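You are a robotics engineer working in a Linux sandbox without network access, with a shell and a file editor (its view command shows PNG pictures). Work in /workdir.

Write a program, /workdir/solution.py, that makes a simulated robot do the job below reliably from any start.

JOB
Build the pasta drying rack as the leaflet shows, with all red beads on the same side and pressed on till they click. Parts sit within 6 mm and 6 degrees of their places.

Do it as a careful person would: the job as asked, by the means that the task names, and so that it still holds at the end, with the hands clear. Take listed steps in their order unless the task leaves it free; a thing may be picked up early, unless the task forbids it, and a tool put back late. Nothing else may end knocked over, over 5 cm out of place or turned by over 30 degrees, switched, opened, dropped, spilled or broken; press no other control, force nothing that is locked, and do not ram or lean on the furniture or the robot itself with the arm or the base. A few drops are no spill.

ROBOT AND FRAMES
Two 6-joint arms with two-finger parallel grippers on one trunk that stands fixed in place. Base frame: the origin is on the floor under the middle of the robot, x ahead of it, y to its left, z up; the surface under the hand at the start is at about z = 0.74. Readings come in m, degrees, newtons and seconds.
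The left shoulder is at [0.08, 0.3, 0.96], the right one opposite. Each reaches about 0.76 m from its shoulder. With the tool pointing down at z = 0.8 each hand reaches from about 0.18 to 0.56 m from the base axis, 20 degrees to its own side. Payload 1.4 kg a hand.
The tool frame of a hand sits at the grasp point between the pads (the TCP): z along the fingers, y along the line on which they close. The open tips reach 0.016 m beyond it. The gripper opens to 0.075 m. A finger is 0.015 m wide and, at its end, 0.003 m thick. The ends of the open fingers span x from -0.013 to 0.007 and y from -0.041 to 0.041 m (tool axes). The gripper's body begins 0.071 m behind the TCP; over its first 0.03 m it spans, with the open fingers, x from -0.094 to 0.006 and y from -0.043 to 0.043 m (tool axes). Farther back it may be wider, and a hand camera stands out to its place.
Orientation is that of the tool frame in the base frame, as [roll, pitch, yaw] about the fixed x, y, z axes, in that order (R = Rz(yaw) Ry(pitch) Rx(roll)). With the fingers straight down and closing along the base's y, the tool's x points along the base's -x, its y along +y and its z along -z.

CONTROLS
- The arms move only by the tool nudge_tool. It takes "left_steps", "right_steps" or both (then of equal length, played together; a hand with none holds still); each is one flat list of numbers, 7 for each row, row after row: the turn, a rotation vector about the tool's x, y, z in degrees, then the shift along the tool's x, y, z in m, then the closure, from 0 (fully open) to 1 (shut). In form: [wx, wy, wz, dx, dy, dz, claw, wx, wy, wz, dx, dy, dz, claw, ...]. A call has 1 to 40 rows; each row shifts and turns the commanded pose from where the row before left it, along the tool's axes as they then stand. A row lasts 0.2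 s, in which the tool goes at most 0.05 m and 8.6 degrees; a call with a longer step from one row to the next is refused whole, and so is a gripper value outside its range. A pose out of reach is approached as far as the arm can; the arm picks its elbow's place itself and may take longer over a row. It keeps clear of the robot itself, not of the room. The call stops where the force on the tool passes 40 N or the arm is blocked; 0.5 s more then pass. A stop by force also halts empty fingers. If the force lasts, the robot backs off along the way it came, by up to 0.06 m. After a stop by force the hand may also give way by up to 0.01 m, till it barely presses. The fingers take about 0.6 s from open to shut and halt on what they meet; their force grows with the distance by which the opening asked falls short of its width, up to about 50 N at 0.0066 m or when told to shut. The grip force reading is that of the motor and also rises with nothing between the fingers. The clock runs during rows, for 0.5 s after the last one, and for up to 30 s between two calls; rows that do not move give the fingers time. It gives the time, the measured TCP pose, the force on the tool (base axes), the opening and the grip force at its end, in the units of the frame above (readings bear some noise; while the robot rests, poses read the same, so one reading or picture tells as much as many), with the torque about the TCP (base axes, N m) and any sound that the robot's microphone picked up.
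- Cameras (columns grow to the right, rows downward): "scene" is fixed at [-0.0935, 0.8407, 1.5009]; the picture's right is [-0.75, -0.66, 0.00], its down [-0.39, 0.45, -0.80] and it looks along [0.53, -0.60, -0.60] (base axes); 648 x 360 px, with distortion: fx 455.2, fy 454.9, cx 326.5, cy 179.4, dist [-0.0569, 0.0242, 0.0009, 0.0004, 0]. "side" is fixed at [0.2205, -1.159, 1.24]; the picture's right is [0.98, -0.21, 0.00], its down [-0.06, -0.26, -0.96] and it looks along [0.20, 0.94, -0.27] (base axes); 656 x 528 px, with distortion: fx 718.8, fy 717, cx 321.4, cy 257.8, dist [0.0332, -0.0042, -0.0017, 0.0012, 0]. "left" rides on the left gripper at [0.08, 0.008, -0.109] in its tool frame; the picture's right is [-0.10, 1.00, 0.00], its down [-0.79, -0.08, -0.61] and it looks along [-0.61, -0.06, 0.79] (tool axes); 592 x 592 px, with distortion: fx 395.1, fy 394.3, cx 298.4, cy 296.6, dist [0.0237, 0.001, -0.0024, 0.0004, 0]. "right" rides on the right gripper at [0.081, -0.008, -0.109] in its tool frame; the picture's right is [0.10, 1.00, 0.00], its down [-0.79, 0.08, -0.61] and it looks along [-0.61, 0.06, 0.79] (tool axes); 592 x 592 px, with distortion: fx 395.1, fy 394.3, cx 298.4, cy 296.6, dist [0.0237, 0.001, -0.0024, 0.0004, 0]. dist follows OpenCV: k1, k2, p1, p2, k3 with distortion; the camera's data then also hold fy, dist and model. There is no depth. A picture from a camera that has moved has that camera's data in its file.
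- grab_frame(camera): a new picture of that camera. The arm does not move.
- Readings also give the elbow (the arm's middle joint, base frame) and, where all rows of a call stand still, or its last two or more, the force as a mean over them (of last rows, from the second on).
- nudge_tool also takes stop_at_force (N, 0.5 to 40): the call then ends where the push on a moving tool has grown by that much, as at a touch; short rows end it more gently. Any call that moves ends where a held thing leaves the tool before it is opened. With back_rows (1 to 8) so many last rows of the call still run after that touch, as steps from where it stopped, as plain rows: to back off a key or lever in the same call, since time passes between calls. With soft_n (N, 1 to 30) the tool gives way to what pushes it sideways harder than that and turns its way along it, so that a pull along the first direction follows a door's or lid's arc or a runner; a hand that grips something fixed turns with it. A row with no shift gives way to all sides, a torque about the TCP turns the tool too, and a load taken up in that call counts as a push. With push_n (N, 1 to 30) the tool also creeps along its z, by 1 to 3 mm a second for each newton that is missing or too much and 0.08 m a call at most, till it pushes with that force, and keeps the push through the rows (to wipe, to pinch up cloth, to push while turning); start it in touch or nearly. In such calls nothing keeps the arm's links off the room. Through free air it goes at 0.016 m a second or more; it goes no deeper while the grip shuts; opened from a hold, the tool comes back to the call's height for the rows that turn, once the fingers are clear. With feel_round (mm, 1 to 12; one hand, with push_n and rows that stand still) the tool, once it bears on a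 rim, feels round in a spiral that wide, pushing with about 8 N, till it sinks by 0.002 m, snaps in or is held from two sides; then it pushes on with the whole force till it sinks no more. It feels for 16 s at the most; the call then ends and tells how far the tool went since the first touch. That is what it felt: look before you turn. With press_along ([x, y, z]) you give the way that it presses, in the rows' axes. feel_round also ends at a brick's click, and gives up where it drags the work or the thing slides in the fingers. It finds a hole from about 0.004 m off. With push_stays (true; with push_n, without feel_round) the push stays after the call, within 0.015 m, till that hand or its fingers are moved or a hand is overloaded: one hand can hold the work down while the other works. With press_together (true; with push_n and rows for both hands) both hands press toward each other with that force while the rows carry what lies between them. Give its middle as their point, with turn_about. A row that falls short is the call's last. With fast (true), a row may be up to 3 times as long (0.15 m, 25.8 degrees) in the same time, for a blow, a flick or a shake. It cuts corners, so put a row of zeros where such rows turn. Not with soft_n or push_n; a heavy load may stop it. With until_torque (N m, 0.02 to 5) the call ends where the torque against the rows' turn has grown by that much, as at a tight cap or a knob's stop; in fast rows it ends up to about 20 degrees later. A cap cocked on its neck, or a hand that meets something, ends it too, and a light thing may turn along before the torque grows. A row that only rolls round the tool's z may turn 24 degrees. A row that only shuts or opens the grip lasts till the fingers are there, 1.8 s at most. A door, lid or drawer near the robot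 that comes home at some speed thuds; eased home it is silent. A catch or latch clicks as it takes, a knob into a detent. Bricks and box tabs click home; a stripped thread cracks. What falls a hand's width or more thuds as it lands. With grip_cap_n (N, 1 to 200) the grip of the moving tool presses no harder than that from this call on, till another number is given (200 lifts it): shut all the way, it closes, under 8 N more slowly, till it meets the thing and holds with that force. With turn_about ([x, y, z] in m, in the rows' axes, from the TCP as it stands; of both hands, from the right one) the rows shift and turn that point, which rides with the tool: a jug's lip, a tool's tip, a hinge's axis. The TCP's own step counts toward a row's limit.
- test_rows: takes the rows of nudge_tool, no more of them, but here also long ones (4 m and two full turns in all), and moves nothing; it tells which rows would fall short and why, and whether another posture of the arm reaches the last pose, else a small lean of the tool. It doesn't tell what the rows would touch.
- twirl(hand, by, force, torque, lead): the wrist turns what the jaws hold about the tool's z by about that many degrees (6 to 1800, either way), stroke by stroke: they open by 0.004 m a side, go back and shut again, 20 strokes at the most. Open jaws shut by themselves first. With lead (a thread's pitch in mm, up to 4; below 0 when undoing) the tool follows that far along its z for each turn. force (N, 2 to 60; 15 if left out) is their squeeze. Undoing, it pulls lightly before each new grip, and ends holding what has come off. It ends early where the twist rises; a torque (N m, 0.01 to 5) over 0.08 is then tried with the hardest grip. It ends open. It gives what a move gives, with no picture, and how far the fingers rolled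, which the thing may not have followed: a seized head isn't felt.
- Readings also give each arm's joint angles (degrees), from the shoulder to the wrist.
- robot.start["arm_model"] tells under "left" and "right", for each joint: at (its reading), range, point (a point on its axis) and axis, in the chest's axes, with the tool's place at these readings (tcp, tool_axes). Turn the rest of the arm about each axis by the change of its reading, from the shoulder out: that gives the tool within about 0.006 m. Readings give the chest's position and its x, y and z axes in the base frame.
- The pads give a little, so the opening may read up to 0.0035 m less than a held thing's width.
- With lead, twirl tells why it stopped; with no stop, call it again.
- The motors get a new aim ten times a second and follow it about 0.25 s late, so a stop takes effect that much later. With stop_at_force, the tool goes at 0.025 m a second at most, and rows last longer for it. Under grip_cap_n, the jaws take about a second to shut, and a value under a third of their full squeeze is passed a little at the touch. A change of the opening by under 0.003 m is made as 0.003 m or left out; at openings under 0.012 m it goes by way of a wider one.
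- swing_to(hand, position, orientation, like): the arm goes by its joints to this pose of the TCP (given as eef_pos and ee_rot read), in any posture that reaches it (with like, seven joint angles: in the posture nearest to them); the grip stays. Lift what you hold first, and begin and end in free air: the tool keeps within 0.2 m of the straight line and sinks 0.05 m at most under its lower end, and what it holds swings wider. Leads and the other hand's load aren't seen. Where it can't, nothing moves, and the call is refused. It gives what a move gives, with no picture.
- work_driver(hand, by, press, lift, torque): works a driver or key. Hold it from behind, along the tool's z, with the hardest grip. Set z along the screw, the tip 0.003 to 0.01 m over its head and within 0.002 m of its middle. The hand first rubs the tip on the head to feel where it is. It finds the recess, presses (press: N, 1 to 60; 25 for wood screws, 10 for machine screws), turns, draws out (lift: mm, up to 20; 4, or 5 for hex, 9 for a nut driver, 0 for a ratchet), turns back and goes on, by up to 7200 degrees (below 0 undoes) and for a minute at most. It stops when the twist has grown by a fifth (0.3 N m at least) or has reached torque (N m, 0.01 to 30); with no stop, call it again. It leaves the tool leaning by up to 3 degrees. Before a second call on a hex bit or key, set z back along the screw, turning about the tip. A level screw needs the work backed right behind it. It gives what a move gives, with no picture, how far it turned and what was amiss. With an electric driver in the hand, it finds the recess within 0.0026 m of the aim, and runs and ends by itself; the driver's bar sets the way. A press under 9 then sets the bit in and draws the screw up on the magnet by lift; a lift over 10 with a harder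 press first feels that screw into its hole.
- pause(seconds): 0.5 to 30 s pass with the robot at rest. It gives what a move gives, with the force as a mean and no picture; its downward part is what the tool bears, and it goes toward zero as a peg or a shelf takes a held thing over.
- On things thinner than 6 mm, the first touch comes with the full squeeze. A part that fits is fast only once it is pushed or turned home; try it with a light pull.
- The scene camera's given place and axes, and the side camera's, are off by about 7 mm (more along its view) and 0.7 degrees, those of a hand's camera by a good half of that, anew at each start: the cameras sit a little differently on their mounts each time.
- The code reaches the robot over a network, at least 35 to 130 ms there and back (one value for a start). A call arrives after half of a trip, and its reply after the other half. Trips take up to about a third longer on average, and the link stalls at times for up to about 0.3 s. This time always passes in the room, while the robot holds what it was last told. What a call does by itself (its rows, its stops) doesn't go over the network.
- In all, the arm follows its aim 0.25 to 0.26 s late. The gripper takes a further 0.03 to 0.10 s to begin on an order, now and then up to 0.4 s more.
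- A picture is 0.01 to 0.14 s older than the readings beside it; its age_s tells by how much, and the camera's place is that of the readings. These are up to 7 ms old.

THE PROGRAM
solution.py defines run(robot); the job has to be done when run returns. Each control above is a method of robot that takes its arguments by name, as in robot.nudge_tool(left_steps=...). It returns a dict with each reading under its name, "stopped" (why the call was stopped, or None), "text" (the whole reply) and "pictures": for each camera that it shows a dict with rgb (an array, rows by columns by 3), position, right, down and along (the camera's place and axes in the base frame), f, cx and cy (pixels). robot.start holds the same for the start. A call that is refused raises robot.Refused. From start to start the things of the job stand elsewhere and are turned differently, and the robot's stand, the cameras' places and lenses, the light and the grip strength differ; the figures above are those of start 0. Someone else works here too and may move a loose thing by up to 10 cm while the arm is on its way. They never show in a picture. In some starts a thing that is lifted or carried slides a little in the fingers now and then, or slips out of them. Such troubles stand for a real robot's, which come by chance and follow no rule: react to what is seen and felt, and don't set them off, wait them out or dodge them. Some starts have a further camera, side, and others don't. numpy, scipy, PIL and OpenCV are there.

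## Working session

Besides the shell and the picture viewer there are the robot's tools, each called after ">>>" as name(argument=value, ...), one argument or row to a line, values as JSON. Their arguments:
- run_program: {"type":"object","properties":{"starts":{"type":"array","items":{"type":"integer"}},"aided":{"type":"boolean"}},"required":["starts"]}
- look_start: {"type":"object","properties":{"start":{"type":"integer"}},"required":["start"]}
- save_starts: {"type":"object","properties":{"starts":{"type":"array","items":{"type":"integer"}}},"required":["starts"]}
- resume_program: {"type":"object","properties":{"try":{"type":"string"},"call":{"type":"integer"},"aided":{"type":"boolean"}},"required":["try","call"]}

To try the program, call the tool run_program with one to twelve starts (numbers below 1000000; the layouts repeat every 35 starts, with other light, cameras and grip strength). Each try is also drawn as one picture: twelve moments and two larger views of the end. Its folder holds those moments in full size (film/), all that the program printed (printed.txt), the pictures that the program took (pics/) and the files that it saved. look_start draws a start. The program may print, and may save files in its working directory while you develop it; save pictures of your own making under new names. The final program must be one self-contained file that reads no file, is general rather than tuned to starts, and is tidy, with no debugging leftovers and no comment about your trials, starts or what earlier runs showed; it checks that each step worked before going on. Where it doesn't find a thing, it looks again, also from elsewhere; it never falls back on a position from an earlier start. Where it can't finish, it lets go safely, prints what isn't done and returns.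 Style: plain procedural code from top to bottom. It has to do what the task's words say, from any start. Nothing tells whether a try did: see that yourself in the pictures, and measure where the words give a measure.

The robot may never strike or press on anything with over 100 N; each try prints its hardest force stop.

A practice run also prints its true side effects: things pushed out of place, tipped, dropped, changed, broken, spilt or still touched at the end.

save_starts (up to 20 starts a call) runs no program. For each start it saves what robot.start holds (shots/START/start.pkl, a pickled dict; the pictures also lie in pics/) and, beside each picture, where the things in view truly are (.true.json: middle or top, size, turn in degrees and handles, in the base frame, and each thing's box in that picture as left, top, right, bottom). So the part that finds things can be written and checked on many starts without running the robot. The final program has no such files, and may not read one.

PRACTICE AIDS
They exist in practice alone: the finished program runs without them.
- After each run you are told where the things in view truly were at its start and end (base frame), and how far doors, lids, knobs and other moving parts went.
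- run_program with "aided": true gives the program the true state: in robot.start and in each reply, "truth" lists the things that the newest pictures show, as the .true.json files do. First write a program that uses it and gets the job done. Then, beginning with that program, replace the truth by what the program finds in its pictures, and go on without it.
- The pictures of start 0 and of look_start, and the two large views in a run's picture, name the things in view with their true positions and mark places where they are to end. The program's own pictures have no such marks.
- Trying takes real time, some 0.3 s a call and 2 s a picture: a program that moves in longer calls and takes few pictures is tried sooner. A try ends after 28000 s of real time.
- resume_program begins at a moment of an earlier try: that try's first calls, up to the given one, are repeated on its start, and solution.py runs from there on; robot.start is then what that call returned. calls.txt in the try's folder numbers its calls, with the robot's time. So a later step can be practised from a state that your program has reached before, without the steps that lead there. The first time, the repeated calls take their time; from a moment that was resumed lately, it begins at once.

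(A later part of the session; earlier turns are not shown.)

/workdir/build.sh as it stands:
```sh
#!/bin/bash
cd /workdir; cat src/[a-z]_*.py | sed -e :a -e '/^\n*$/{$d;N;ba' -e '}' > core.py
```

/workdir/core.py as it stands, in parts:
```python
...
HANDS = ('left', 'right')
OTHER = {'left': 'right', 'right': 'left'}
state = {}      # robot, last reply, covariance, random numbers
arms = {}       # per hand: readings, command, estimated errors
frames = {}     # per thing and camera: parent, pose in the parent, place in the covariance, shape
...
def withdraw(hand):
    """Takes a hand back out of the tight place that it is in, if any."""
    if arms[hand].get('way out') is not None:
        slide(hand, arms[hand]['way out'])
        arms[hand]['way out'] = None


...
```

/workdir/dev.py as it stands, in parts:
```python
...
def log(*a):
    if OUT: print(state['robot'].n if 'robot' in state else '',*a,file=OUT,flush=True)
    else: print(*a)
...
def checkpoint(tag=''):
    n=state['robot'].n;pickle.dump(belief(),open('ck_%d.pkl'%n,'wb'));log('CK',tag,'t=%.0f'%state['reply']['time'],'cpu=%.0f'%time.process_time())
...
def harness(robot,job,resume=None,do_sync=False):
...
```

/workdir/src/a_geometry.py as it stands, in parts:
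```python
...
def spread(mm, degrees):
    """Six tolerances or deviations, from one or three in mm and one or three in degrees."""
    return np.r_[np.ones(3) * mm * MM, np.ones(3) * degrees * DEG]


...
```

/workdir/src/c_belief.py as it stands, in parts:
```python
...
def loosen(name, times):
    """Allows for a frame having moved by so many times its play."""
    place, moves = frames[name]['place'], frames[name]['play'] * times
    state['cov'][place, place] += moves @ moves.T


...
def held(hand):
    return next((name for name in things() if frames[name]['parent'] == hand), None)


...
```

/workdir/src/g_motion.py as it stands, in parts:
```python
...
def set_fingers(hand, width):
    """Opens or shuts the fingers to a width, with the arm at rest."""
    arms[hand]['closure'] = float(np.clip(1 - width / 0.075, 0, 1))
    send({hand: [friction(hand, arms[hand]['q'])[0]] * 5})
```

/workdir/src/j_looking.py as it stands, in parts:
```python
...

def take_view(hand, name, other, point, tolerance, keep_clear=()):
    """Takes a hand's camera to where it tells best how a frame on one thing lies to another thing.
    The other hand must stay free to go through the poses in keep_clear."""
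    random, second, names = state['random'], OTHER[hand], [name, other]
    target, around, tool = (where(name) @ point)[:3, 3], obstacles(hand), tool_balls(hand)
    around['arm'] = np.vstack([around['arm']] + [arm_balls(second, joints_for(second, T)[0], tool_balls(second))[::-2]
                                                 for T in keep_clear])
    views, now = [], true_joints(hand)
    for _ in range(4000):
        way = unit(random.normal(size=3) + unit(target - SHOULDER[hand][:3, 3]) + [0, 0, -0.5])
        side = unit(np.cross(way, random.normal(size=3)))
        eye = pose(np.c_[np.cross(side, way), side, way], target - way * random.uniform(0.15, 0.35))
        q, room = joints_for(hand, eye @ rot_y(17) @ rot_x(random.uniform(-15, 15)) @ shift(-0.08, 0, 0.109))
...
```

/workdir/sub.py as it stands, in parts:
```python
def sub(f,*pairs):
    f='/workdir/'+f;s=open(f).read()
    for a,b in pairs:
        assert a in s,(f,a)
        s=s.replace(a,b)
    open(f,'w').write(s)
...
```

```bash
cd /workdir; cat dev.py dry.py o.sh; cat devtools.py
```

```text
"""Development harness: logs, checkpoints."""
import os,sys,time,pickle,traceback,shutil
os.environ['OMP_NUM_THREADS']='1'
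from devtools import *
cv2.setNumThreads(1)
class Wrap:
    def __init__(s,robot,n): s.r=robot;s.n=n;s.start=robot.start;s.Refused=robot.Refused;s.truth=robot.start.get('truth');s.rows=[]
    def __getattr__(s,k):
        f=getattr(s.r,k)
        def call(**a):
            s.n+=1;r=f(**a)
            if r.get('truth'): s.truth=r['truth']
            s.rows.append((s.n,k,{x:y for x,y in r.items() if x not in('pictures','truth','arm_model')},{h:arms[h]['command'].copy() for h in HANDS}))
            t=[l for l in r['text'].split('\n') if not l.startswith(('time','left_','right_','chest','left joints','right joints')) and l.strip() and k!='grab_frame']
            if t: log('   >>',' | '.join(t)[:300])
            return r
        return call
OUT=None
def log(*a):
    if OUT: print(state['robot'].n if 'robot' in state else '',*a,file=OUT,flush=True)
    else: print(*a)
core.log=log
def belief():
    return snapshot(),{k:v for k,v in state.items() if k not in('robot','reply','cov')}
def checkpoint(tag=''):
    n=state['robot'].n;pickle.dump(belief(),open('ck_%d.pkl'%n,'wb'));log('CK',tag,'t=%.0f'%state['reply']['time'],'cpu=%.0f'%time.process_time())
core.checkpoint=checkpoint
def load_belief(f):
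    b,st=pickle.load(open(f,'rb'));state.update(st);restore(b)
_take=core.take_picture;_follow=core.follow
def take(camera,reply=None):
    p=_take(camera,reply)
    if OUT:
        os.makedirs('looks',exist_ok=True);n=state['robot'].n
        pickle.dump((belief(),camera,cv2.imencode('.png',p['rgb'])[1],state['robot'].truth),open('looks/%d.pkl'%n,'wb'))
    return p
core.take_picture=take
def follow_(picture,names,watched):
    b={n:frames[n]['pose'] for n in watched};c0=where(picture['camera']);B={n:inverse(c0)@where(n) for n in watched}
    seen=_follow(picture,names,watched)
    if watched and OUT:
        sh=fit(picture,[m for n in watched for m in family(n) if m in names],1)[0];sh={n:(overall(x),sum(c for _,c in x.values())) for n in watched for x in [{m:sh[m] for m in family(n) if m in sh}]}
        log('  look',picture['camera'][:5],' '.join('%s:%.2f/%d d%.1f/%.1f'%(n.replace(' ',''),*sh.get(n,(0,0)),length((inverse(b[n])@frames[n]['pose'])[:3,3])/MM,length(twist_of(inverse(b[n])@frames[n]['pose'])[3:])/DEG) for n in watched))
    return seen
core.follow=follow_
def load_look(run,n):
    (b,st),camera,png,truth=pickle.load(open('/workdir/runs/%s/looks/%d.pkl'%(run,n),'rb'));state.update(st);restore(b)
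    p=_take(camera,{'pictures':{camera:{'rgb':cv2.imdecode(png,1)}}});p['truth']=truth;return p
def sync():
    for h in HANDS:
        T=arms[h]['command'];take_readings(state['robot'].swing_to(hand=h,position=T[:3,3].tolist(),orientation=Rotation.from_matrix(T[:3,:3]).as_euler('xyz',degrees=True).tolist()))
def harness(robot,job,resume=None,do_sync=False):
    global OUT
    OUT=open('out.txt','w');n=int(resume.split('_')[-1][:-4]) if resume else 0
    w=Wrap(robot,n)
    if resume: load_belief('/workdir/runs/'+resume);state.update(robot=w,reply=robot.start);log('replay dq',*[(read_joints(robot.start,h)-arms[h]['q']).round(2) for h in HANDS]);(sync() if do_sync else take_readings(robot.start))
    else: begin(w)
    try: job()
    except Failed as e: log('FAILED',e,[f.name for f in traceback.extract_tb(e.__traceback__)][2:])
    except Exception: log(traceback.format_exc())
    checkpoint('end');pickle.dump(w.rows,open('rows.pkl','wb'))
def truth_now(camera='scene'):
    return state['robot'].grab_frame(camera=camera).get('truth')
"""Runs the steps without a robot, to test the planning."""
from dev import *
def at(hand,q): arms[hand]['q']=q-joint_errors(hand,q-joint_errors(hand,q))
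core.glide=lambda hand,path:at(hand,path[-1])
def settle_(hand,goal,tol,point=np.eye(4),tries=0): at(hand,joints_for(hand,goal@inverse(point))[0]);return True
core.settle=settle_
def fingers(hand,w): arms[hand]['width']=w;arms[hand]['closure']=1-w/.075
core.set_fingers=fingers
core.pinch=lambda hand,name,w:fingers(hand,w)
core.look=lambda camera,watched=():list(things())
core.checkpoint=lambda *a:None
LOG=[]
core.log=lambda *a:LOG.append(a)
_travel=core.travel
def travel_(hand,*a):
    if not held(hand): arms[hand]['width']=(1-arms[hand]['closure'])*.075
    _travel(hand,*a)
core.travel=travel_
core.press_on=lambda rod:True
_miss=core.miss_of
def miss_(name,T,point=np.eye(4)):
    m=_miss(name,T,point)
    if 'hole' in frames[name] and frames[name]['parent'] in UPRIGHTS: frames[name]['pose']=inverse(where(frames[name]['parent']))@rod_place(frames[name]['hole']);return m*0
    return m
core.miss_of=miss_
core.doubt=lambda *a:np.zeros(6)
_lg=core.let_go
def lg(hand,name,parent,*a):
    _lg(hand,name,parent,*a)
    if 'upright' in name: frames[name]['pose'][2,3]=.018
core.let_go=lg
VIEWS=[False]
_tv=core.take_view
def tv(hand,*a):
    if VIEWS[0]: return _tv(hand,*a)
    if a[1]!=hand+' camera': at(hand,PARK[hand])
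core.take_view=tv
def dry_layouts(which=None):
    for s in layouts():
        if which and s not in which: continue
        F=where('foot')[:3,3];a=-40 if s==30 else 0
        put('stand',None,on_table(F[0],F[1],a)@shift(.2 if abs(heading(where('foot'))%180-90)<30 else .22,0,0),spread(1,1));put('leaflet','stand',LEAN,spread(1,1),LEAFLET)
        for h in HANDS: arms[h]['q']=PARK[h].copy();arms[h]['width']=0;arms[h]['closure']=1
        state['cov']*=.05;state['reply']={'left_ft_force':0,'right_ft_force':0}
        yield s
def dry_job(s,only=None):
    out=[];t=time.time()
    steps=[('F',core.set_up_foot,()),('U',core.fit_upright,(-1,)),('U',core.fit_upright,(1,)),('T',core.place_tray,())]+[('R',core.fit_rod,(i,)) for i in range(6)]+[('B',core.fit_bead,(i,)) for i in range(6)]
    for tag,f,a in steps:
        if only and tag not in only: continue
        LOG.clear()
        try: f(*a);err=''
        except Failed as e:
            err='!'+[x.name for x in traceback.extract_tb(e.__traceback__)][-2][:9]+':'+str(e)[:9]
            if tag in 'FU': out.append(tag+err);break
            for h in HANDS:
                if held(h): frames[held(h)]['lost']=True;frames[[n for n in frames if frames[n]['parent']==h and frames[n]['shape']][0]]['parent']=None
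                at(h,PARK[h]);arms[h]['way out']=None
            if tag=='R' and not rod_in(a[0]):
                n=max((n for n in RODS if 'hole' not in frames[n]),key=lambda n:where(n)[1,3]);put(n,bars()[1],inverse(where(bars()[1]))@rod_place(a[0]),spread(1,1));frames[n]['hole']=a[0]
            if tag=='B':
                n=max((n for n in BEADS if frames[n]['parent'] not in RODS),key=lambda n:where(n)[1,3]);r=rod_in(a[0]);put(n,r,inverse(where(r))@bead_place(r),spread(1,1))
        c=[x[1] for x in LOG if x[0]=='choose']
        if tag=='F': out.append('(%.2f %.2f %d)'%(*where('foot')[:2,3],heading(where('foot'))%180))
        out.append(tag+('%.0f'%max(c) if c else '-')+err)
    print(s,' '.join(out),'%.0fs'%(time.time()-t),flush=True)
if __name__=='__main__':
    which=[int(x) for x in sys.argv[2:]]
    for s in dry_layouts(which): dry_job(s,sys.argv[1])
#!/bin/bash
# o.sh [run] : shows the log of a run
d=${1:-$(ls -d runs/* | tail -1 | cut -d/ -f2)}; sed -e 's/  */ /g' -e 's/\[ /[/g' runs/$d/out.txt | cut -c1-${W:-140}
import core,cv2,numpy as np,pickle
from core import *
np.set_printoptions(precision=2,suppress=True,linewidth=200)
def overlay(picture,names=None,s=2,robot=False,gain=1):
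    im=cv2.resize(picture['rgb'][:,:,::-1],None,fx=s,fy=s,interpolation=cv2.INTER_CUBIC)
    if gain!=1: im=(255*(im/255.)**(1/gain)).astype(np.uint8)
    names=things() if names is None else names
    C=inverse(where(picture['camera']));rb,balls=robot_screens()
    poses={n:C@where(n) for n in names}
    E=visible_edges(picture,poses,rb+screens_of(n for n in things() if n not in names),balls) if names else {}
    def dots(uv,col):
        for u in uv: cv2.circle(im,(int((u[0]+.5)*s*16-8),int((u[1]+.5)*s*16-8)),9,col,-1,cv2.LINE_AA,4)
    for n in E: dots(project(picture['lens'],apply(poses[n],E[n][0])),(0,255,0))
    if robot:
        for T,part in rb:
            X=apply(C@T,edge_points([part],C@T,picture['lens'])[0]);dots(project(picture['lens'],X[X[:,2]>.01]),(255,255,0))
    return im
def sheet(ims,cols,out='tmp/m.png',scale=1):
    from mont import mont
    mont(ims,cols,out,True,scale)
def put_truth(truth,sig=1):
    n={}
    for t in truth:
        k=t['name'];i=n[k]=n.get(k,-1)+1;x,y,z=t['centre'];d=spread([2*sig,2*sig,.5],[.2,.2,sig])
        if 'foot' in k: put('foot',None,on_table(x,y,t['yaw']),d,FOOT)
        if 'tray' in k: put('tray',None,on_table(x,y,t['yaw']),d,TRAY)
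        if 'upright' in k: put('upright %d'%i,None,on_table(x,y,t['yaw'],.012),spread([2*sig,2*sig,.5],2),UPRIGHT)
        if 'rod' in k: put('rod %d'%i,None,on_table(x,y,t['yaw']+90,.023)@shift(-.12,0,0),d,ROD)
        if 'bead' in k: put('bead %d'%i,None,on_table(x,y,(t['yaw']+90)%180-180,.017),d,BEAD)
def load_start(s):
    import json,glob
    class R: start=pickle.load(open(f'/workdir/shots/{s}/start.pkl','rb'))
    begin(R);return R.start,json.load(open(glob.glob(f'/workdir/shots/{s}/pics/*scene.true.json')[0]))['things']

SURVEYS={7:'016',10:'016',0:'017',1:'017',4:'017',13:'017',15:'017',19:'017',27:'017',30:'017',44:'017',53:'017'}
def load_survey(s):
    S,P,E=pickle.load(open(f'/workdir/runs/{SURVEYS[s]}_start{s}/log.pkl','rb'))
    class R: start=S
    begin(R)
    for p in P: p['tones']=np.sqrt(p['rgb'].astype(np.float32)+10)*10
    return S,P,E

def load_close():
    L=pickle.load(open('/workdir/runs/005_start1/log.pkl','rb'))
    S=dict(L[0]['r']);S['pictures']={}
    S['pictures']={'right':L[0]['pic']}
    S2=dict(L[16]['r']);S2['pictures']={'left':L[16]['pic']}
    class R: start=S
    begin(R)
    pic=L[16]['pic'];u,_,v=np.linalg.svd(np.column_stack([pic['right'],pic['down'],pic['along']]))
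    state['lenses']['left']=state['lenses']['right']
    put('left camera','left',inverse(read_pose(S2,'left'))@pose(u@v,pic['position']),spread(3,.4))
    P=[]
    for x in L[:27]:
        P.append({'camera':x['cam']+' camera','lens':state['lenses'][x['cam']],'rgb':x['pic']['rgb'],'tones':np.sqrt(x['pic']['rgb'].astype(np.float32)+10)*10,
          'posture':{h:(read_joints(x['r'],h),np.zeros(6),x['r'][h+'_width']) for h in HANDS}})
    return L[27]['truth'],P
def crop(picture,name,s=4,pad=12,gain=1,names=None,box=None,dots=True):
    T=inverse(where(picture['camera']))@where(name)
    X=edge_points(frames[name]['shape'],T,picture['lens'])[0]
    if box is not None: X=np.array(box)*MM
    uv=project(picture['lens'],apply(T,X));a=np.maximum(uv.min(0)-pad,0).astype(int);b=np.minimum(uv.max(0)+pad,picture['lens']['size']).astype(int)
    im=overlay(picture,names if dots else [],s,gain=gain)[a[1]*s:b[1]*s,a[0]*s:b[0]*s]
    return im[::-1,::-1].copy() if picture['camera'][0] in 'lr' else im

def versus(truth):
    out={}
    for t in truth:
        k=[w for w in('foot','tray','upright','rod','bead') if w in t['name']][0]
        off={'foot':(0,0,.026),'tray':(0,0,.009),'upright':(0,0,.115),'rod':(.12,0,0),'bead':(0,0,0)}[k]
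        c=[apply(where(n),off)-t['centre'] for n in things() if n.startswith(k)]
        if c: out.setdefault(k,[]).append(min(c,key=length)*1000)
    return ' '.join('%s(%s)'%(k[:4],','.join('%.0f'%x for x in max(v,key=length))) for k,v in out.items())

def put_layout(E,sd=1):
    T={k:[t for t in E if k in t['name']] for k in('foot','upright','rod','bead','tray')}
    mid=lambda k:np.mean([t['centre'] for t in T[k]],0)[:2]
    put_found('foot',on_table(*mid('foot'),T['foot'][0]['yaw']));put_found('holder',on_table(*mid('upright'),T['upright'][0]['yaw']))
    if T['tray']: put_found('tray',on_table(*mid('tray'),T['tray'][0]['yaw']))
    put_found('cradle',on_table(*mid('rod'),T['rod'][0]['yaw']+90)@shift(.007,0,0))
    b=np.array([t['centre'] for t in T['bead']]);d=b[b[:,1].argmin()]-b[b[:,1].argmax()];put_found('strip',on_table(*mid('bead'),math.atan2(d[1],d[0])/DEG))
    for k in('foot','holder','cradle','strip','tray'):
        if k in frames: pl=frames[k]['place'];state['cov'][pl,pl]=np.diag(spread([sd,sd,.3],[.03,.03,.4*sd])**2)
def layouts():
    import os,json,glob
    seen=set()
    for s in sorted(int(x) for x in os.listdir('/workdir/shots')):
        if not os.path.exists(f'/workdir/shots/{s}/start.pkl') or s%35 in seen: continue
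        th={(t['name'],tuple(t['centre'])):t for f in glob.glob(f'/workdir/shots/{s}/pics/*.true.json') for t in json.load(open(f))['things']}
        if len(th)<15: print('few',s,len(th));continue
        seen.add(s%35);load_start(s);put_layout(list(th.values()));yield s
```

```bash
cd /workdir; cat > src/q_job.py <<'EOF'
# ---------------------------------------------------------------- the job

def recover():
    """Gets the hands out of where a step has left them."""
    for hand in HANDS:
        if not held(hand) and arms[hand].get('way out') is not None:
            set_fingers(hand, max(0.033, arms[hand]['width']))
        withdraw(hand)


def attempt(step, *arguments):
    for left in (2, 1, 0):
        try:
            return step(*arguments)
        except Failed as trouble:
            log('TROUBLE', trouble)
            checkpoint('trouble')
            if not left:
                raise
            recover()


def steps():
    return ([(survey,), (set_up_foot,), (fit_upright, -1), (fit_upright, 1), (place_tray,)]
            + [(step, index) for step in (fit_rod, fit_bead) for index in range(6)] + [(park, hand) for hand in HANDS])
EOF
./build.sh
cat > solution.py <<'EOF'
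import sys
sys.path.insert(0,'/workdir')
from dev import *
def run(robot): harness(robot,whole)
EOF
cat >> dev.py <<'EOF'
def whole(first=0,last=99):
    for i,s in enumerate(core.steps()):
        if first<=i<=last:
            log('STEP',i,s[0].__name__,*s[1:]);core.attempt(*s);checkpoint('step %d'%i)
EOF
(python dry.py FUTRB > tmp/dry.txt 2>&1 &) ; sleep 2; echo
```

```text
(no output)
```

>>> run_program(
  starts=[26,7],
  aided=true,
)

```text
start 26: the program ran to its end; ended at 87 s after 28 calls; force stops 0; side effects: none; picture: runs/031_start26/film.png
truly, at the start (base frame, m): pasta rack foot middle [0.535, 0.07, 0.766], turned -99.0 degrees; flour tray middle [0.455, 0.516, 0.749], turned 112.0 degrees; rack upright middle [0.558, 0.335, 0.867], turned -99.0 degrees; rack upright middle [0.548, 0.272, 0.867], turned -99.0 degrees; drying rod middle [0.528, -0.192, 0.763], turned -71.0 degrees; drying rod middle [0.542, -0.23, 0.763], turned -71.0 degrees; drying rod middle [0.555, -0.268, 0.763], turned -71.0 degrees; drying rod middle [0.568, -0.306, 0.763], turned -71.0 degrees; drying rod middle [0.581, -0.343, 0.763], turned -71.0 degrees; drying rod middle [0.594, -0.381, 0.763], turned -71.0 degrees; end bead middle [0.354, 0.197, 0.757], turned -179.0 degrees; end bead middle [0.355, 0.143, 0.757], turned -179.0 degrees; end bead middle [0.357, 0.089, 0.757], turned -179.0 degrees; end bead middle [0.358, 0.035, 0.757], turned -179.0 degrees; end bead middle [0.359, -0.019, 0.757], turned -179.0 degrees; end bead middle [0.362, -0.073, 0.757], turned 2.0 degrees
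truly, at the end (base frame, m): pasta rack foot middle [0.568, 0.057, 0.766], turned -100.0 degrees; flour tray middle [0.455, 0.516, 0.749], turned 112.0 degrees; rack upright middle [0.558, 0.335, 0.867], turned -99.0 degrees; rack upright middle [0.548, 0.272, 0.867], turned -99.0 degrees; drying rod middle [0.528, -0.192, 0.763], turned -71.0 degrees; drying rod middle [0.542, -0.23, 0.763], turned -71.0 degrees; drying rod middle [0.555, -0.268, 0.763], turned -71.0 degrees; drying rod middle [0.568, -0.306, 0.763], turned -71.0 degrees; drying rod middle [0.581, -0.343, 0.763], turned -71.0 degrees; drying rod middle [0.594, -0.381, 0.763], turned -71.0 degrees; end bead middle [0.354, 0.197, 0.757], turned -179.0 degrees; end bead middle [0.355, 0.143, 0.757], turned -179.0 degrees; end bead middle [0.357, 0.089, 0.757], turned -179.0 degrees; end bead middle [0.358, 0.035, 0.757], turned -179.0 degrees; end bead middle [0.359, -0.019, 0.757], turned -179.0 degrees; end bead middle [0.362, -0.073, 0.757], turned 2.0 degrees

start 7: the program ran to its end; ended at 95 s after 29 calls; force stops 0; side effects: none; picture: runs/031_start7/film.png
truly, at the start (base frame, m): pasta rack foot middle [0.602, 0.061, 0.766], turned -176.0 degrees; flour tray middle [0.524, 0.589, 0.749], turned -14.0 degrees; rack upright middle [0.57, 0.392, 0.867], turned -72.0 degrees; rack upright middle [0.59, 0.331, 0.867], turned -72.0 degrees; drying rod middle [0.531, -0.117, 0.763], turned -112.0 degrees; drying rod middle [0.516, -0.154, 0.763], turned -112.0 degrees; drying rod middle [0.5, -0.191, 0.763], turned -112.0 degrees; drying rod middle [0.485, -0.228, 0.763], turned -112.0 degrees; drying rod middle [0.47, -0.265, 0.763], turned -112.0 degrees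; drying rod middle [0.455, -0.302, 0.763], turned -112.0 degrees; end bead middle [0.378, 0.304, 0.757], turned -177.0 degrees; end bead middle [0.382, 0.251, 0.757], turned -177.0 degrees; end bead middle [0.386, 0.197, 0.757], turned -177.0 degrees; end bead middle [0.389, 0.143, 0.757], turned -177.0 degrees; end bead middle [0.393, 0.089, 0.757], turned -177.0 degrees; end bead middle [0.398, 0.035, 0.757], turned 4.0 degrees
truly, at the end (base frame, m): pasta rack foot middle [0.616, 0.085, 0.766], turned -98.0 degrees; flour tray middle [0.524, 0.589, 0.749], turned -14.0 degrees; rack upright middle [0.57, 0.392, 0.867], turned -72.0 degrees; rack upright middle [0.59, 0.331, 0.867], turned -72.0 degrees; drying rod middle [0.531, -0.117, 0.763], turned -112.0 degrees; drying rod middle [0.516, -0.154, 0.763], turned -112.0 degrees; drying rod middle [0.5, -0.191, 0.763], turned -112.0 degrees; drying rod middle [0.485, -0.228, 0.763], turned -112.0 degrees; drying rod middle [0.47, -0.265, 0.763], turned -112.0 degrees; drying rod middle [0.455, -0.302, 0.763], turned -112.0 degrees; end bead middle [0.378, 0.304, 0.757], turned -177.0 degrees; end bead middle [0.382, 0.251, 0.757], turned -177.0 degrees; end bead middle [0.386, 0.197, 0.757], turned -177.0 degrees; end bead middle [0.389, 0.143, 0.757], turned -177.0 degrees; end bead middle [0.393, 0.089, 0.757], turned -177.0 degrees; end bead middle [0.398, 0.035, 0.757], turned 4.0 degrees
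```

```bash
cd /workdir; ./o.sh 031_start26 | tail -22; ./o.sh 031_start7 | head -20; cat tmp/dry.txt
```

```text
 try: job()
 ~~~^^
 File "/workdir/dev.py", line 67, in whole
 log('STEP',i,s[0].__name__,*s[1:]);core.attempt(*s);checkpoint('step %d'%i)
 ~~~~~~~~~~~~^^^^
 File "/workdir/core.py", line 1904, in attempt
 return step(*arguments)
 File "/workdir/core.py", line 1502, in set_up_foot
 drag(hand, 'foot', grip, way, 0.072, width)
 ~~~~^^^^^^^^^^^^^^^^^^^^^^^^^^^^^^^^^^^^^^^
 File "/workdir/core.py", line 1479, in drag
 take_view(hand, name, hand + ' camera', np.eye(4), spread(1, 1))
 ~~~~~~~~~^^^^^^^^^^^^^^^^^^^^^^^^^^^^^^^^^^^^^^^^^^^^^^^^^^^^^^^
 File "/workdir/core.py", line 1250, in take_view
 loosen(frames[other]['parent'] or other, 1)
 ~~~~~~^^^^^^^^^^^^^^^^^^^^^^^^^^^^^^^^^^^^^
 File "/workdir/core.py", line 240, in loosen
 place, moves = frames[name]['place'], frames[name]['play'] * times
 ~~~~~~^^^^^^
KeyError: 'left'

28 CK end t=87 cpu=17
0 STEP 0 survey
15 CK step 0 t=52 cpu=8
15 STEP 1 set_up_foot
15 site 33310.06 1.45 [0.61 0.1 ] 87
15 choose 1.73 3
19 look left foot:0.80/232 d0.2/0.0
21 look left foot:0.86/257 d0.2/0.0
24 look left foot:0.85/273 d0.1/0.0
25 width 0.0386
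29 Traceback (most recent call last):
 File "/workdir/dev.py", line 58, in harness
 try: job()
 ~~~^^
 File "/workdir/dev.py", line 67, in whole
 log('STEP',i,s[0].__name__,*s[1:]);core.attempt(*s);checkpoint('step %d'%i)
 ~~~~~~~~~~~~^^^^
 File "/workdir/core.py", line 1904, in attempt
 return step(*arguments)
 File "/workdir/core.py", line 1502, in set_up_foot
 drag(hand, 'foot', grip, way, 0.072, width)
0 (0.60 0.07 84) F2 U0 U0 T2 Rinf!take_rod:no arm ca R3 R2 R2 R2 R2 B5 B4 B3 B5 B4 B3 54s
1 F!set_up_fo:no arm ca 4s
2 F!set_up_fo:no arm ca 4s
3 (0.60 0.02 79) F2 U1 U0 Tinf!take_tray:no arm ca R3 R2 R2 R2 R2 R2 B6 B4 B3 B3 B3 B3 52s
```

```bash
cd /workdir; python - <<'EOF'
from sub import *
import inspect,sub as S
print(inspect.getsource(S))
EOF
```

```text
def sub(f,*pairs):
    f='/workdir/'+f;s=open(f).read()
    for a,b in pairs:
        assert a in s,(f,a)
        s=s.replace(a,b)
    open(f,'w').write(s)
def between(f,a,b,new):
    f='/workdir/'+f;s=open(f).read();i=s.index(a);j=s.index(b,i+1) if b else len(s);open(f,'w').write(s[:i]+new+s[j:])
```

```bash
cd /workdir; python - <<'EOF'
from sub import *
sub('src/j_looking.py',
('''def take_view(hand, name, other, point, tolerance, keep_clear=()):
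    """Takes a hand's camera to where it tells best how a frame on one thing lies to another thing.
    The other hand must stay free to go through the poses in keep_clear."""
    random, second, names = state['random'], OTHER[hand], [name, other]
''','''def take_view(hand, name, other=None, point=np.eye(4), tolerance=spread(1, 1), keep_clear=()):
    """Takes a hand's camera to where it tells best how a frame on one thing lies, or lies to another thing.
    The other hand must stay free to go through the poses in keep_clear."""
    random, second, names = state['random'], OTHER[hand], [name, other] if other else [name]
'''),
('''    loosen(frames[other]['parent'] or other, 1)
''','''    if other:
        loosen(frames[other]['parent'] or other, 1)
'''))
sub('src/l_foot.py',("take_view(hand, name, hand + ' camera', np.eye(4), spread(1, 1))","take_view(hand, name)"))
sub('dry.py',("if a[1]!=hand+' camera':","if len(a)>1:"))
EOF
./build.sh
```

```text
(no output)
```

>>> run_program(
  starts=[26,7],
  aided=true,
)

```text
start 26: the program ran to its end; ended at 1239 s after 511 calls; force stops 0; side effects: none; picture: runs/032_start26/film.png
truly, at the start (base frame, m): pasta rack foot middle [0.535, 0.07, 0.766], turned -99.0 degrees; flour tray middle [0.455, 0.516, 0.749], turned 112.0 degrees; rack upright middle [0.558, 0.335, 0.867], turned -99.0 degrees; rack upright middle [0.548, 0.272, 0.867], turned -99.0 degrees; drying rod middle [0.528, -0.192, 0.763], turned -71.0 degrees; drying rod middle [0.542, -0.23, 0.763], turned -71.0 degrees; drying rod middle [0.555, -0.268, 0.763], turned -71.0 degrees; drying rod middle [0.568, -0.306, 0.763], turned -71.0 degrees; drying rod middle [0.581, -0.343, 0.763], turned -71.0 degrees; drying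 rod middle [0.594, -0.381, 0.763], turned -71.0 degrees; end bead middle [0.354, 0.197, 0.757], turned -179.0 degrees; end bead middle [0.355, 0.143, 0.757], turned -179.0 degrees; end bead middle [0.357, 0.089, 0.757], turned -179.0 degrees; end bead middle [0.358, 0.035, 0.757], turned -179.0 degrees; end bead middle [0.359, -0.019, 0.757], turned -179.0 degrees; end bead middle [0.362, -0.073, 0.757], turned 2.0 degrees
truly, at the end (base frame, m): pasta rack foot middle [0.577, 0.055, 0.766], turned -95.0 degrees; flour tray middle [0.578, 0.055, 0.767], turned -95.0 degrees; rack upright middle [0.567, -0.049, 0.873], turned -96.0 degrees; rack upright middle [0.588, 0.16, 0.873], turned -96.0 degrees; drying rod middle [0.677, 0.036, 0.972], turned -6.0 degrees; drying rod middle [0.637, 0.043, 0.972], turned -6.0 degrees; drying rod middle [0.597, 0.048, 0.972], turned -6.0 degrees; drying rod middle [0.557, 0.053, 0.972], turned -6.0 degrees; drying rod middle [0.516, 0.046, 0.972], turned -6.0 degrees; drying rod middle [0.594, -0.381, 0.763], turned -71.0 degrees; end bead middle [0.354, 0.197, 0.757], turned -179.0 degrees; end bead middle [0.355, 0.143, 0.757], turned -179.0 degrees; end bead middle [0.357, 0.089, 0.757], turned -179.0 degrees; end bead middle [0.358, 0.035, 0.757], turned -179.0 degrees; end bead middle [0.359, -0.019, 0.757], turned -179.0 degrees; end bead middle [0.362, -0.073, 0.757], turned 2.0 degrees

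start 7: the program ran to its end; ended at 86 s after 25 calls; force stops 0; side effects: none; picture: runs/032_start7/film.png
truly, at the start (base frame, m): pasta rack foot middle [0.602, 0.061, 0.766], turned -176.0 degrees; flour tray middle [0.524, 0.589, 0.749], turned -14.0 degrees; rack upright middle [0.57, 0.392, 0.867], turned -72.0 degrees; rack upright middle [0.59, 0.331, 0.867], turned -72.0 degrees; drying rod middle [0.531, -0.117, 0.763], turned -112.0 degrees; drying rod middle [0.516, -0.154, 0.763], turned -112.0 degrees; drying rod middle [0.5, -0.191, 0.763], turned -112.0 degrees; drying rod middle [0.485, -0.228, 0.763], turned -112.0 degrees; drying rod middle [0.47, -0.265, 0.763], turned -112.0 degrees; drying rod middle [0.455, -0.302, 0.763], turned -112.0 degrees; end bead middle [0.378, 0.304, 0.757], turned -177.0 degrees; end bead middle [0.382, 0.251, 0.757], turned -177.0 degrees; end bead middle [0.386, 0.197, 0.757], turned -177.0 degrees; end bead middle [0.389, 0.143, 0.757], turned -177.0 degrees; end bead middle [0.393, 0.089, 0.757], turned -177.0 degrees; end bead middle [0.398, 0.035, 0.757], turned 4.0 degrees
truly, at the end (base frame, m): pasta rack foot middle [0.611, 0.146, 0.766], turned -180.0 degrees; flour tray middle [0.524, 0.589, 0.749], turned -14.0 degrees; rack upright middle [0.57, 0.392, 0.867], turned -72.0 degrees; rack upright middle [0.59, 0.331, 0.867], turned -72.0 degrees; drying rod middle [0.531, -0.117, 0.763], turned -112.0 degrees; drying rod middle [0.516, -0.154, 0.763], turned -112.0 degrees; drying rod middle [0.5, -0.191, 0.763], turned -112.0 degrees; drying rod middle [0.485, -0.228, 0.763], turned -112.0 degrees; drying rod middle [0.47, -0.265, 0.763], turned -112.0 degrees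; drying rod middle [0.455, -0.302, 0.763], turned -112.0 degrees; end bead middle [0.378, 0.304, 0.757], turned -177.0 degrees; end bead middle [0.382, 0.251, 0.757], turned -177.0 degrees; end bead middle [0.386, 0.197, 0.757], turned -177.0 degrees; end bead middle [0.389, 0.143, 0.757], turned -177.0 degrees; end bead middle [0.393, 0.089, 0.757], turned -177.0 degrees; end bead middle [0.398, 0.035, 0.757], turned 4.0 degrees
```

```bash
cd /workdir; ./o.sh 032_start7 | head -30; ./o.sh 032_start26 | grep -v look | head -150
```

```text
0 STEP 0 survey
15 CK step 0 t=52 cpu=8
15 STEP 1 set_up_foot
15 site 32924.81 1.47 [0.61 0.1 ] 87
15 choose 1.7 3
19 look left foot:0.09/236 d0.3/0.0
19 TROUBLE foot
19 CK trouble t=70 cpu=14
19 site 32711.8 1.47 [0.61 0.1 ] 87
19 choose 1.71 3
22 look left foot:0.08/234 d0.1/0.0
22 TROUBLE foot
22 CK trouble t=78 cpu=18
22 site 32672.93 1.46 [0.61 0.1 ] 87
22 choose 1.72 3
25 look left foot:0.10/233 d0.0/0.0
25 TROUBLE foot
25 CK trouble t=86 cpu=23
25 FAILED foot ['attempt', 'set_up_foot', 'drag', 'approach', 'watch']
25 CK end t=86 cpu=23
0 STEP 0 survey
15 CK step 0 t=52 cpu=8
15 STEP 1 set_up_foot
15 site 11.91 0.71 [0.59 0.05] 83
15 choose 0.51 11
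25 width 0.0386
30 site 1.94 0.63 [0.59 0.05] 83
30 choose 0.29 11
40 width 0.0386
45 site 0.69 0.61 [0.59 0.05] 83
45 CK step 1 t=143 cpu=29
45 STEP 2 fit_upright -1
45 choose 0.43 38
53 width 0.0158
55 choose 0.0 1
68 42 [-0.4 0.2 41.3 0.2 -0.1 0.4]
70 37 [-0.4 0.3 35.9 0.5 -0.3 0.4]
73 32 [0.4 -0.1 31.3 0.7 -0.5 0.3]
76 26 [0.2 -0.5 27.3 0.6 -0.5 0.3]
78 12 [-0. -0.3 11. 0.2 -0.2 0. ]
80 0 [-0.2 -0.5 2.1 -0. -0.1 -0. ]
82 -6 [-0.3 -0.8 -0.8 0.6 -0.1 0.3]
86 upright [-0.4 -0.8 0.9 0.2 0.2 0.1]
86 CK step 2 t=230 cpu=37
86 STEP 3 fit_upright 1
86 choose 0.26 26
94 width 0.0158
96 choose 0.02 1
104 42 [0.1 0.4 40.6 0.3 0.1 0.4]
109 37 [0.1 -0.4 36.7 0.5 0.1 0.4]
112 32 [0.3 -0.7 32.4 0.5 0.1 0.5]
114 26 [0.4 -0.2 26.8 0.7 0.1 0.5]
116 12 [0.3 -0.2 10.7 0.1 -0.1 0.1]
118 0 [0.4 -0.4 -0.3 -0. -0. 0.1]
120 -6 [0.5 -0.4 -0.5 -0.2 0. 0.1]
124 upright [0.7 -0.6 -0.8 0.1 -0. -0.1]
124 CK step 3 t=297 cpu=47
124 STEP 4 place_tray
124 choose 0.82 123
131 width 0.0025
133 choose 0.16 1
143 40 [10.8 1.9 28.3 -1.3 -0.4 0.8]
158 10 [-10.4 5.6 48.1 2.8 0.5 -1.2]
167 2 [1.5 0.8 9.1 0.1 -0.8 -0.1]
171 -2 [0.3 -0.5 2.9 -0.2 -0.2 0.3]
176 tray [-0.7 -0.7 -1. -0.3 0. -0.1]
176 CK step 4 t=411 cpu=65
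176 STEP 5 fit_rod 0
176 choose 0.21 89
184 width 0.0215
186 choose 0.1 7
186 spin -40
200 pushed [7. -0.8 0.8 -0.1 -0.1 -0.1]
202 seen [2.6 -0.8 0.9 0. -0.4 -0.2] aim [1.6 -1.4 3.9 -0.4 -0.3 0.2]
205 pushed [3.1 -0.3 -1.6 -0.1 0.6 -0. ]
207 seen [1.8 -0.2 -1.6 0.1 0.6 -0.2] aim [1.8 -1.7 4.2 -0.4 -0.3 0.2]
210 pushed [3. -1.4 -2.8 -0. 0.7 -0.1]
212 seen [2.3 -1.1 -3.6 -0.1 0.8 -0.1] aim [1.8 -1.6 4. -0.5 -0.2 0.2]
215 pushed [3.4 0.1 -1.7 0. 0.6 0. ]
217 seen [2.6 -0.3 -3.1 0.2 0.7 -0.1] aim [2. -1.5 4.1 -0.5 -0.2 0.2]
220 pushed [3.5 -0.4 -2. -0.1 0.7 0. ]
222 seen [2.5 -0.2 -2.8 -0.1 0.8 -0. ] aim [1.8 -1.8 4.1 -0.5 -0.2 0.2]
225 pushed [3.3 -1.1 -2.8 -0.3 0.7 -0. ]
227 seen [2.5 -1. -3.8 -0.3 0.9 -0.1] aim [1.8 -1.5 3.5 -0.6 -0.1 0.2]
227 TROUBLE the rod 5 does not go in
227 CK trouble t=550 cpu=90
228 choose 0.07 7
228 spin -40
242 pushed [3.6 0.6 -1.4 0. 0.5 0.1]
244 seen [-1.8 0.3 -10.6 -0. 2.5 0.1] aim [1.6 -0.8 3.8 -0.3 -0.2 0.2]
247 pushed [-0.2 0.1 -4.8 0.2 0.9 -0.1]
249 seen [0.6 0.2 -6.8 0.3 1.4 -0.1] aim [1.6 -1.1 3.5 -0.4 -0.1 0.2]
252 pushed [3.1 -0.8 -1.3 0. 0.6 -0.1]
254 seen [2.8 -0.8 -2.2 -0.2 1. -0.2] aim [1.4 -1.1 3.5 -0.4 -0.2 0.2]
257 pushed [3.4 -0.5 -1.2 -0. 0.4 -0. ]
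259 seen [3. -0.6 -2.2 0. 0.6 -0.1] aim [1.4 -0.8 3.4 -0.4 -0.2 0.3]
262 pushed [4.2 -0.7 -0.6 -0. 0.3 0.1]
264 seen [3.5 -0.5 -1.5 -0. 0.4 0. ] aim [1.5 -0.5 2.9 -0.4 -0.1 0.3]
267 at 30 [-0.2 0.7 -0.4 -0. -0.2 -0.1]
271 at 188 [0.1 -1.8 -0.3 -0.3 0. -0.2]
278 pushed [8. -0. -0.1 0.1 0.1 0. ]
280 seen [12.4 -0.2 0.1 0.3 -0.1 0. ] aim [2.9 0.2 2.9 -0.1 -0.4 0.3]
283 at 230 [-1.2 -0.6 -0.8 -0.1 0.1 -0.1]
285 choose 2.69 42
291 TROUBLE rod 5
291 CK trouble t=719 cpu=115
291 choose 2.72 42
296 home [2.7 0.2 -1. -0. -0.1 -0. ] 1.7
296 CK step 5 t=732 cpu=118
296 STEP 6 fit_rod 1
296 choose 0.2 87
304 width 0.0215
306 choose 0.11 8
306 spin -40
320 pushed [7.4 -0.6 -0.1 0. 0. 0. ]
322 seen [4.2 0.1 -0. -0.4 0. 0.1] aim [1.9 -0.7 3. -0.4 -0.2 0.2]
325 at 30 [-1.5 0.8 0.5 -0.4 -0.1 -0.2]
329 at 188 [-2.3 -2.9 -2.3 -0.6 0.5 -0.6]
336 pushed [7.1 -0.8 -0.2 0. 0. -0. ]
338 seen [11.4 -0.2 0.5 0. -0.1 0.2] aim [2.3 -0.5 2.3 -0.1 -0.4 0.2]
341 at 230 [-0.9 -0.2 -0.8 0.1 -0. -0. ]
343 choose 2.48 43
349 home [-12.9 -0.1 0. -0.3 0.1 0. ] 0.4
352 home [-0.9 -0.2 -0.1 -0.4 0.1 0.1] 0.2
352 CK step 6 t=871 cpu=140
352 STEP 7 fit_rod 2
352 choose 0.25 95
360 width 0.0215
362 choose 0.16 8
362 spin -40
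375 pushed [8.4 0.3 0.7 -0.1 -0.1 0. ]
377 seen [4.4 0.8 0.3 -0.2 -0.1 0.1] aim [1.7 -0.3 3.5 -0.3 -0.4 0.1]
380 at 30 [0.8 0.2 1.7 0.7 -1.1 -0.2]
383 at 188 [-2.7 -1. -0.2 0. 0.1 -0.4]
390 pushed [7.2 -0.2 -0.5 0.1 0.1 0.1]
392 seen [8.9 -0.2 0.2 -0. 0. -0. ] aim [2.9 -0.7 3.4 -0.2 -0.5 0.2]
395 at 230 [-2.3 0.1 -0.5 0.3 0. -0.1]
397 choose 2.3 34
403 home [-13.7 0.3 -0.4 -0.1 0. -0. ] 0.8
406 home [-0.6 0.2 -0.7 0. -0.1 -0. ] 0.3
406 CK step 7 t=1000 cpu=160
406 STEP 8 fit_rod 3
406 choose 0.24 100
415 width 0.0215
417 choose 0.15 8
417 spin -20
430 pushed [7.1 -0.6 0.3 -0.3 0.1 -0.2]
432 seen [8. -0. 0.3 -0.4 0. -0.2] aim [1.6 1. 2.8 -0.4 -0.2 0.3]
435 at 30 [-1.2 -0.1 0.1 -0. -0.2 -0.2]
438 at 188 [-2. -1.2 -1.7 -0.2 0.3 -0.4]
445 pushed [8.6 -1.1 0.6 -0.2 -0. 0.1]
447 seen [9.5 0.2 0.1 -0.3 0.1 0.3] aim [2. 0.9 2.1 -0.1 -0.2 0.3]
450 at 230 [-0.4 0.1 -0.1 -0.1 -0.2 0.1]
452 choose 2.08 43
458 home [-1. 0.1 -0.5 0. -0. -0. ] 0.3
458 CK step 8 t=1124 cpu=176
458 STEP 9 fit_rod 4
458 choose 0.19 105
467 width 0.0215
469 choose 0.11 9
469 spin -70
482 pushed [8.1 0.7 0.3 -0.2 -0.1 0.2]
484 seen [8. 0.5 0.2 -0.1 -0.1 0.2] aim [2.3 0.5 2.6 -0.3 -0.4 0.2]
487 at 30 [-1.3 -1.5 4.2 0. -1.2 -0.3]
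491 at 188 [-1.3 -2. -1.1 0.1 0.4 -0.3]
498 pushed [7.2 -1. -0.3 -0. 0. 0. ]
500 seen [7.8 -0.7 0.7 -0.2 0. -0. ] aim [2.6 -1. 2.3 -0.1 -0.4 0.2]
503 at 230 [-1.6 -1.6 2. 0. -0.4 -0.5]
505 choose 1.89 48
507 TROUBLE foot
```

```bash
cd /workdir; ./o.sh 032_start26 | sed -n '/^503 /,$p' | head -30; ./o.sh 032_start26 | sed -n '/^133 /,/^176 /p' ; cat tmp/dry.txt
```

```text
503 look right rod1:0.78/40 d0.2/0.2 foot:0.73/763 d0.1/0.1
503 at 230 [-1.6 -1.6 2. 0. -0.4 -0.5]
505 choose 1.89 48
507 look right foot:0.35/493 d0.1/0.0
507 TROUBLE foot
507 CK trouble t=1234 cpu=191
507 choose 1.89 48
509 look right foot:0.34/505 d0.0/0.0
509 TROUBLE foot
509 CK trouble t=1236 cpu=192
509 choose 1.89 48
511 look right foot:0.35/499 d0.0/0.0
511 TROUBLE foot
511 CK trouble t=1239 cpu=193
511 FAILED foot ['attempt', 'fit_rod', 'push_home', 'watch']
511 CK end t=1239 cpu=193
133 look left tray:0.74/144 d1.7/0.6
133 choose 0.16 1
138 look left foot:0.73/17 d0.1/0.0
138 look left tray:0.62/146 d0.6/0.1
142 look right foot:0.64/277 d0.3/0.0
142 look right tray:0.83/88 d17.9/2.1
143 look left foot:0.58/112 d0.0/0.0
143 look left tray:0.26/103 d0.0/0.0
143 40 [10.8 1.9 28.3 -1.3 -0.4 0.8]
157 look right foot:0.65/295 d0.1/0.1
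157 look right tray:0.75/96 d2.3/0.5
158 look left foot:0.52/123 d0.5/0.0
158 look left tray:0.72/146 d18.9/2.5
158 10 [-10.4 5.6 48.1 2.8 0.5 -1.2]
166 look right foot:0.75/267 d1.5/0.1
166 look right tray:0.73/83 d0.4/0.3
167 look left foot:0.78/123 d1.1/0.0
167 look left tray:0.78/141 d0.1/0.1
167 2 [1.5 0.8 9.1 0.1 -0.8 -0.1]
170 look right foot:0.76/266 d0.3/0.0
170 look right tray:0.86/82 d2.8/1.0
171 look left foot:0.71/133 d0.2/0.1
171 look left tray:0.82/141 d2.2/1.0
171 -2 [0.3 -0.5 2.9 -0.2 -0.2 0.3]
175 look right foot:0.73/284 d0.2/0.0
175 look right tray:0.88/89 d2.3/0.5
176 look left foot:0.63/180 d0.4/0.0
0 (0.60 0.07 84) F2 U0 U0 T2 Rinf!take_rod:no arm ca R3 R2 R2 R2 R2 B5 B4 B3 B5 B4 B3 54s
1 F!set_up_fo:no arm ca 4s
2 F!set_up_fo:no arm ca 4s
3 (0.60 0.02 79) F2 U1 U0 Tinf!take_tray:no arm ca R3 R2 R2 R2 R2 R2 B6 B4 B3 B3 B3 B3 52s
4 (0.56 0.09 87) F0 U0 U0 T1 R3 R2 R2 R2 R2 R2 B4 B3 B3 B3 B2 B2 62s
5 (0.60 0.10 87) F1 U0 U0 T5 R3 R3 R3 R2 R2 R2 B5 B3 B4 B6 B5 B3 88s
6 (0.58 0.05 82) F0 U0 U0 T1 Rinf!take_rod:no arm ca Rinf!take_rod:no arm ca R3 R2 R2 R2 B4 B3 B3 B3 B2 B2 44s
7 (0.61 0.10 87) F2 U0 U0 T1 R3 R3 R3 R2 R2 R2 B5 B4 B3 B3 B3 B2 68s
8 (0.67 0.02 99) F- U!take_upri:no arm ca 3s
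10 (0.56 0.13 91) F1 U0 U0 Tinf!take_tray:no arm ca R3 R3 R2 R2 R2 R2 B4 B3 B3 B3 B2 B2 59s
11 (0.59 0.13 90) F1 U0 U0 T1 R3 R3 R3 R2 R2 R2 Binf!take_bead:no arm ca B4 B3 B3 B3 B2 54s
12 (0.55 -0.05 78) F2 U1 U0 T3 R4 R2 R2 R2 R2 R2 B4 B3 B3 B3 B2 B2 64s
13 (0.61 0.07 84) F3 U0 U0 T5 R3 R3 R2 R2 R2 R2 Binf!take_bead:no arm ca B4 B3 B3 B3 B3 65s
14 (0.61 0.00 78) F0 U1 U0 Tinf!take_tray:no arm ca R3 R2 R2 R2 R2 R2 B5 B4 B3 B3 B3 B3 58s
15 (0.57 -0.02 81) F1 U1 U0 T3 R3 R2 R2 R2 R2 R2 B3 B3 B3 B3 B2 B2 62s
16 (0.62 -0.03 81) F1 U2 U0 Tinf!take_tray:no arm ca R3 R3 R2 R2 R2 R2 B4 B4 B3 B3 B3 B3 50s
17 (0.57 -0.06 71) F1 U1 U0 Tinf!take_tray:no arm ca R2 R2 R2 R2 R2 R1 B4 B4 B3 B3 B3 B2 48s
19 (0.59 0.04 81) F2 U0 U0 T6 R3 R2 R2 R2 R2 R2 B4 B3 B3 B3 B3 B2 66s
20 (0.62 0.06 83) F0 U1 U0 Tinf!take_tray:no arm ca R3 R3 R2 R2 R2 R2 B4 B4 Binf!take_bead:no arm ca B7 B4 B4 47s
21 (0.58 0.01 84) F1 U1 U0 T2 R3 R3 R2 R2 R2 R2 B4 B3 B3 B3 B2 B2 65s
22 (0.59 -0.00 83) F1 U1 U0 Tinf!take_tray:no arm ca Rinf!take_rod:no arm ca R3 R2 R2 R2 R2 B4 B3 B3 B3 B2 B2 52s
23 F!set_up_fo:no arm ca 4s
24 (0.61 0.07 90) F2 U1 U0 T2 R3 R3 R3 R2 R2 R2 B3 B3 B3 B3 B2 B2 66s
25 (0.57 0.05 83) F1 U0 U0 T1 Rinf!take_rod:no arm ca R3 R3 R2 R2 R2 B4 B3 B3 B3 B2 B2 53s
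26 (0.59 0.05 82) F1 U0 U0 T2 R3 R3 R2 R2 R2 R2 B4 B3 B3 B3 B2 B2 53s
27 F!set_up_fo:no arm ca 4s
28 (0.57 0.08 85) F1 U0 U0 T1 Rinf!take_rod:no arm ca Rinf!take_rod:no arm ca R3 R2 R2 R2 Binf!take_bead:no arm ca B4 B3 B3 B2 B2 44s
29 (0.60 0.13 84) F0 U0 U0 Tinf!take_tray:no arm ca R3 R3 R2 R2 R2 R1 Binf!take_bead:no arm ca Binf!take_bead:no arm ca B4 B4 B4 B3 41s
30 F!set_up_fo:no arm ca 3s
31 (0.65 -0.01 89) F0 U!take_upri:no arm ca 7s
32 (0.59 0.03 86) F1 U1 U0 T2 R3 R3 R2 R2 R2 R2 B4 B3 B3 B3 B2 B2 60s
33 (0.57 0.04 82) F1 U0 U0 T1 R3 R2 R2 R2 R2 R2 Binf!take_bead:no arm ca B4 B3 B3 B3 B2 45s
44 (0.54 0.10 88) F0 U0 U0 T1 Rinf!take_rod:no arm ca Rinf!take_rod:no arm ca Rinf!take_rod:no arm ca Rinf!take_rod:no arm ca Rinf!take_rod:no arm ca Rinf!take_rod:no arm ca B4 B3 B3 B3 B2 B2 40s
53 (0.57 0.10 87) F1 U0 U0 T5 R3 R3 R2 R2 R2 R2 B5 B3 B3 B3 B2 B2 72s
```

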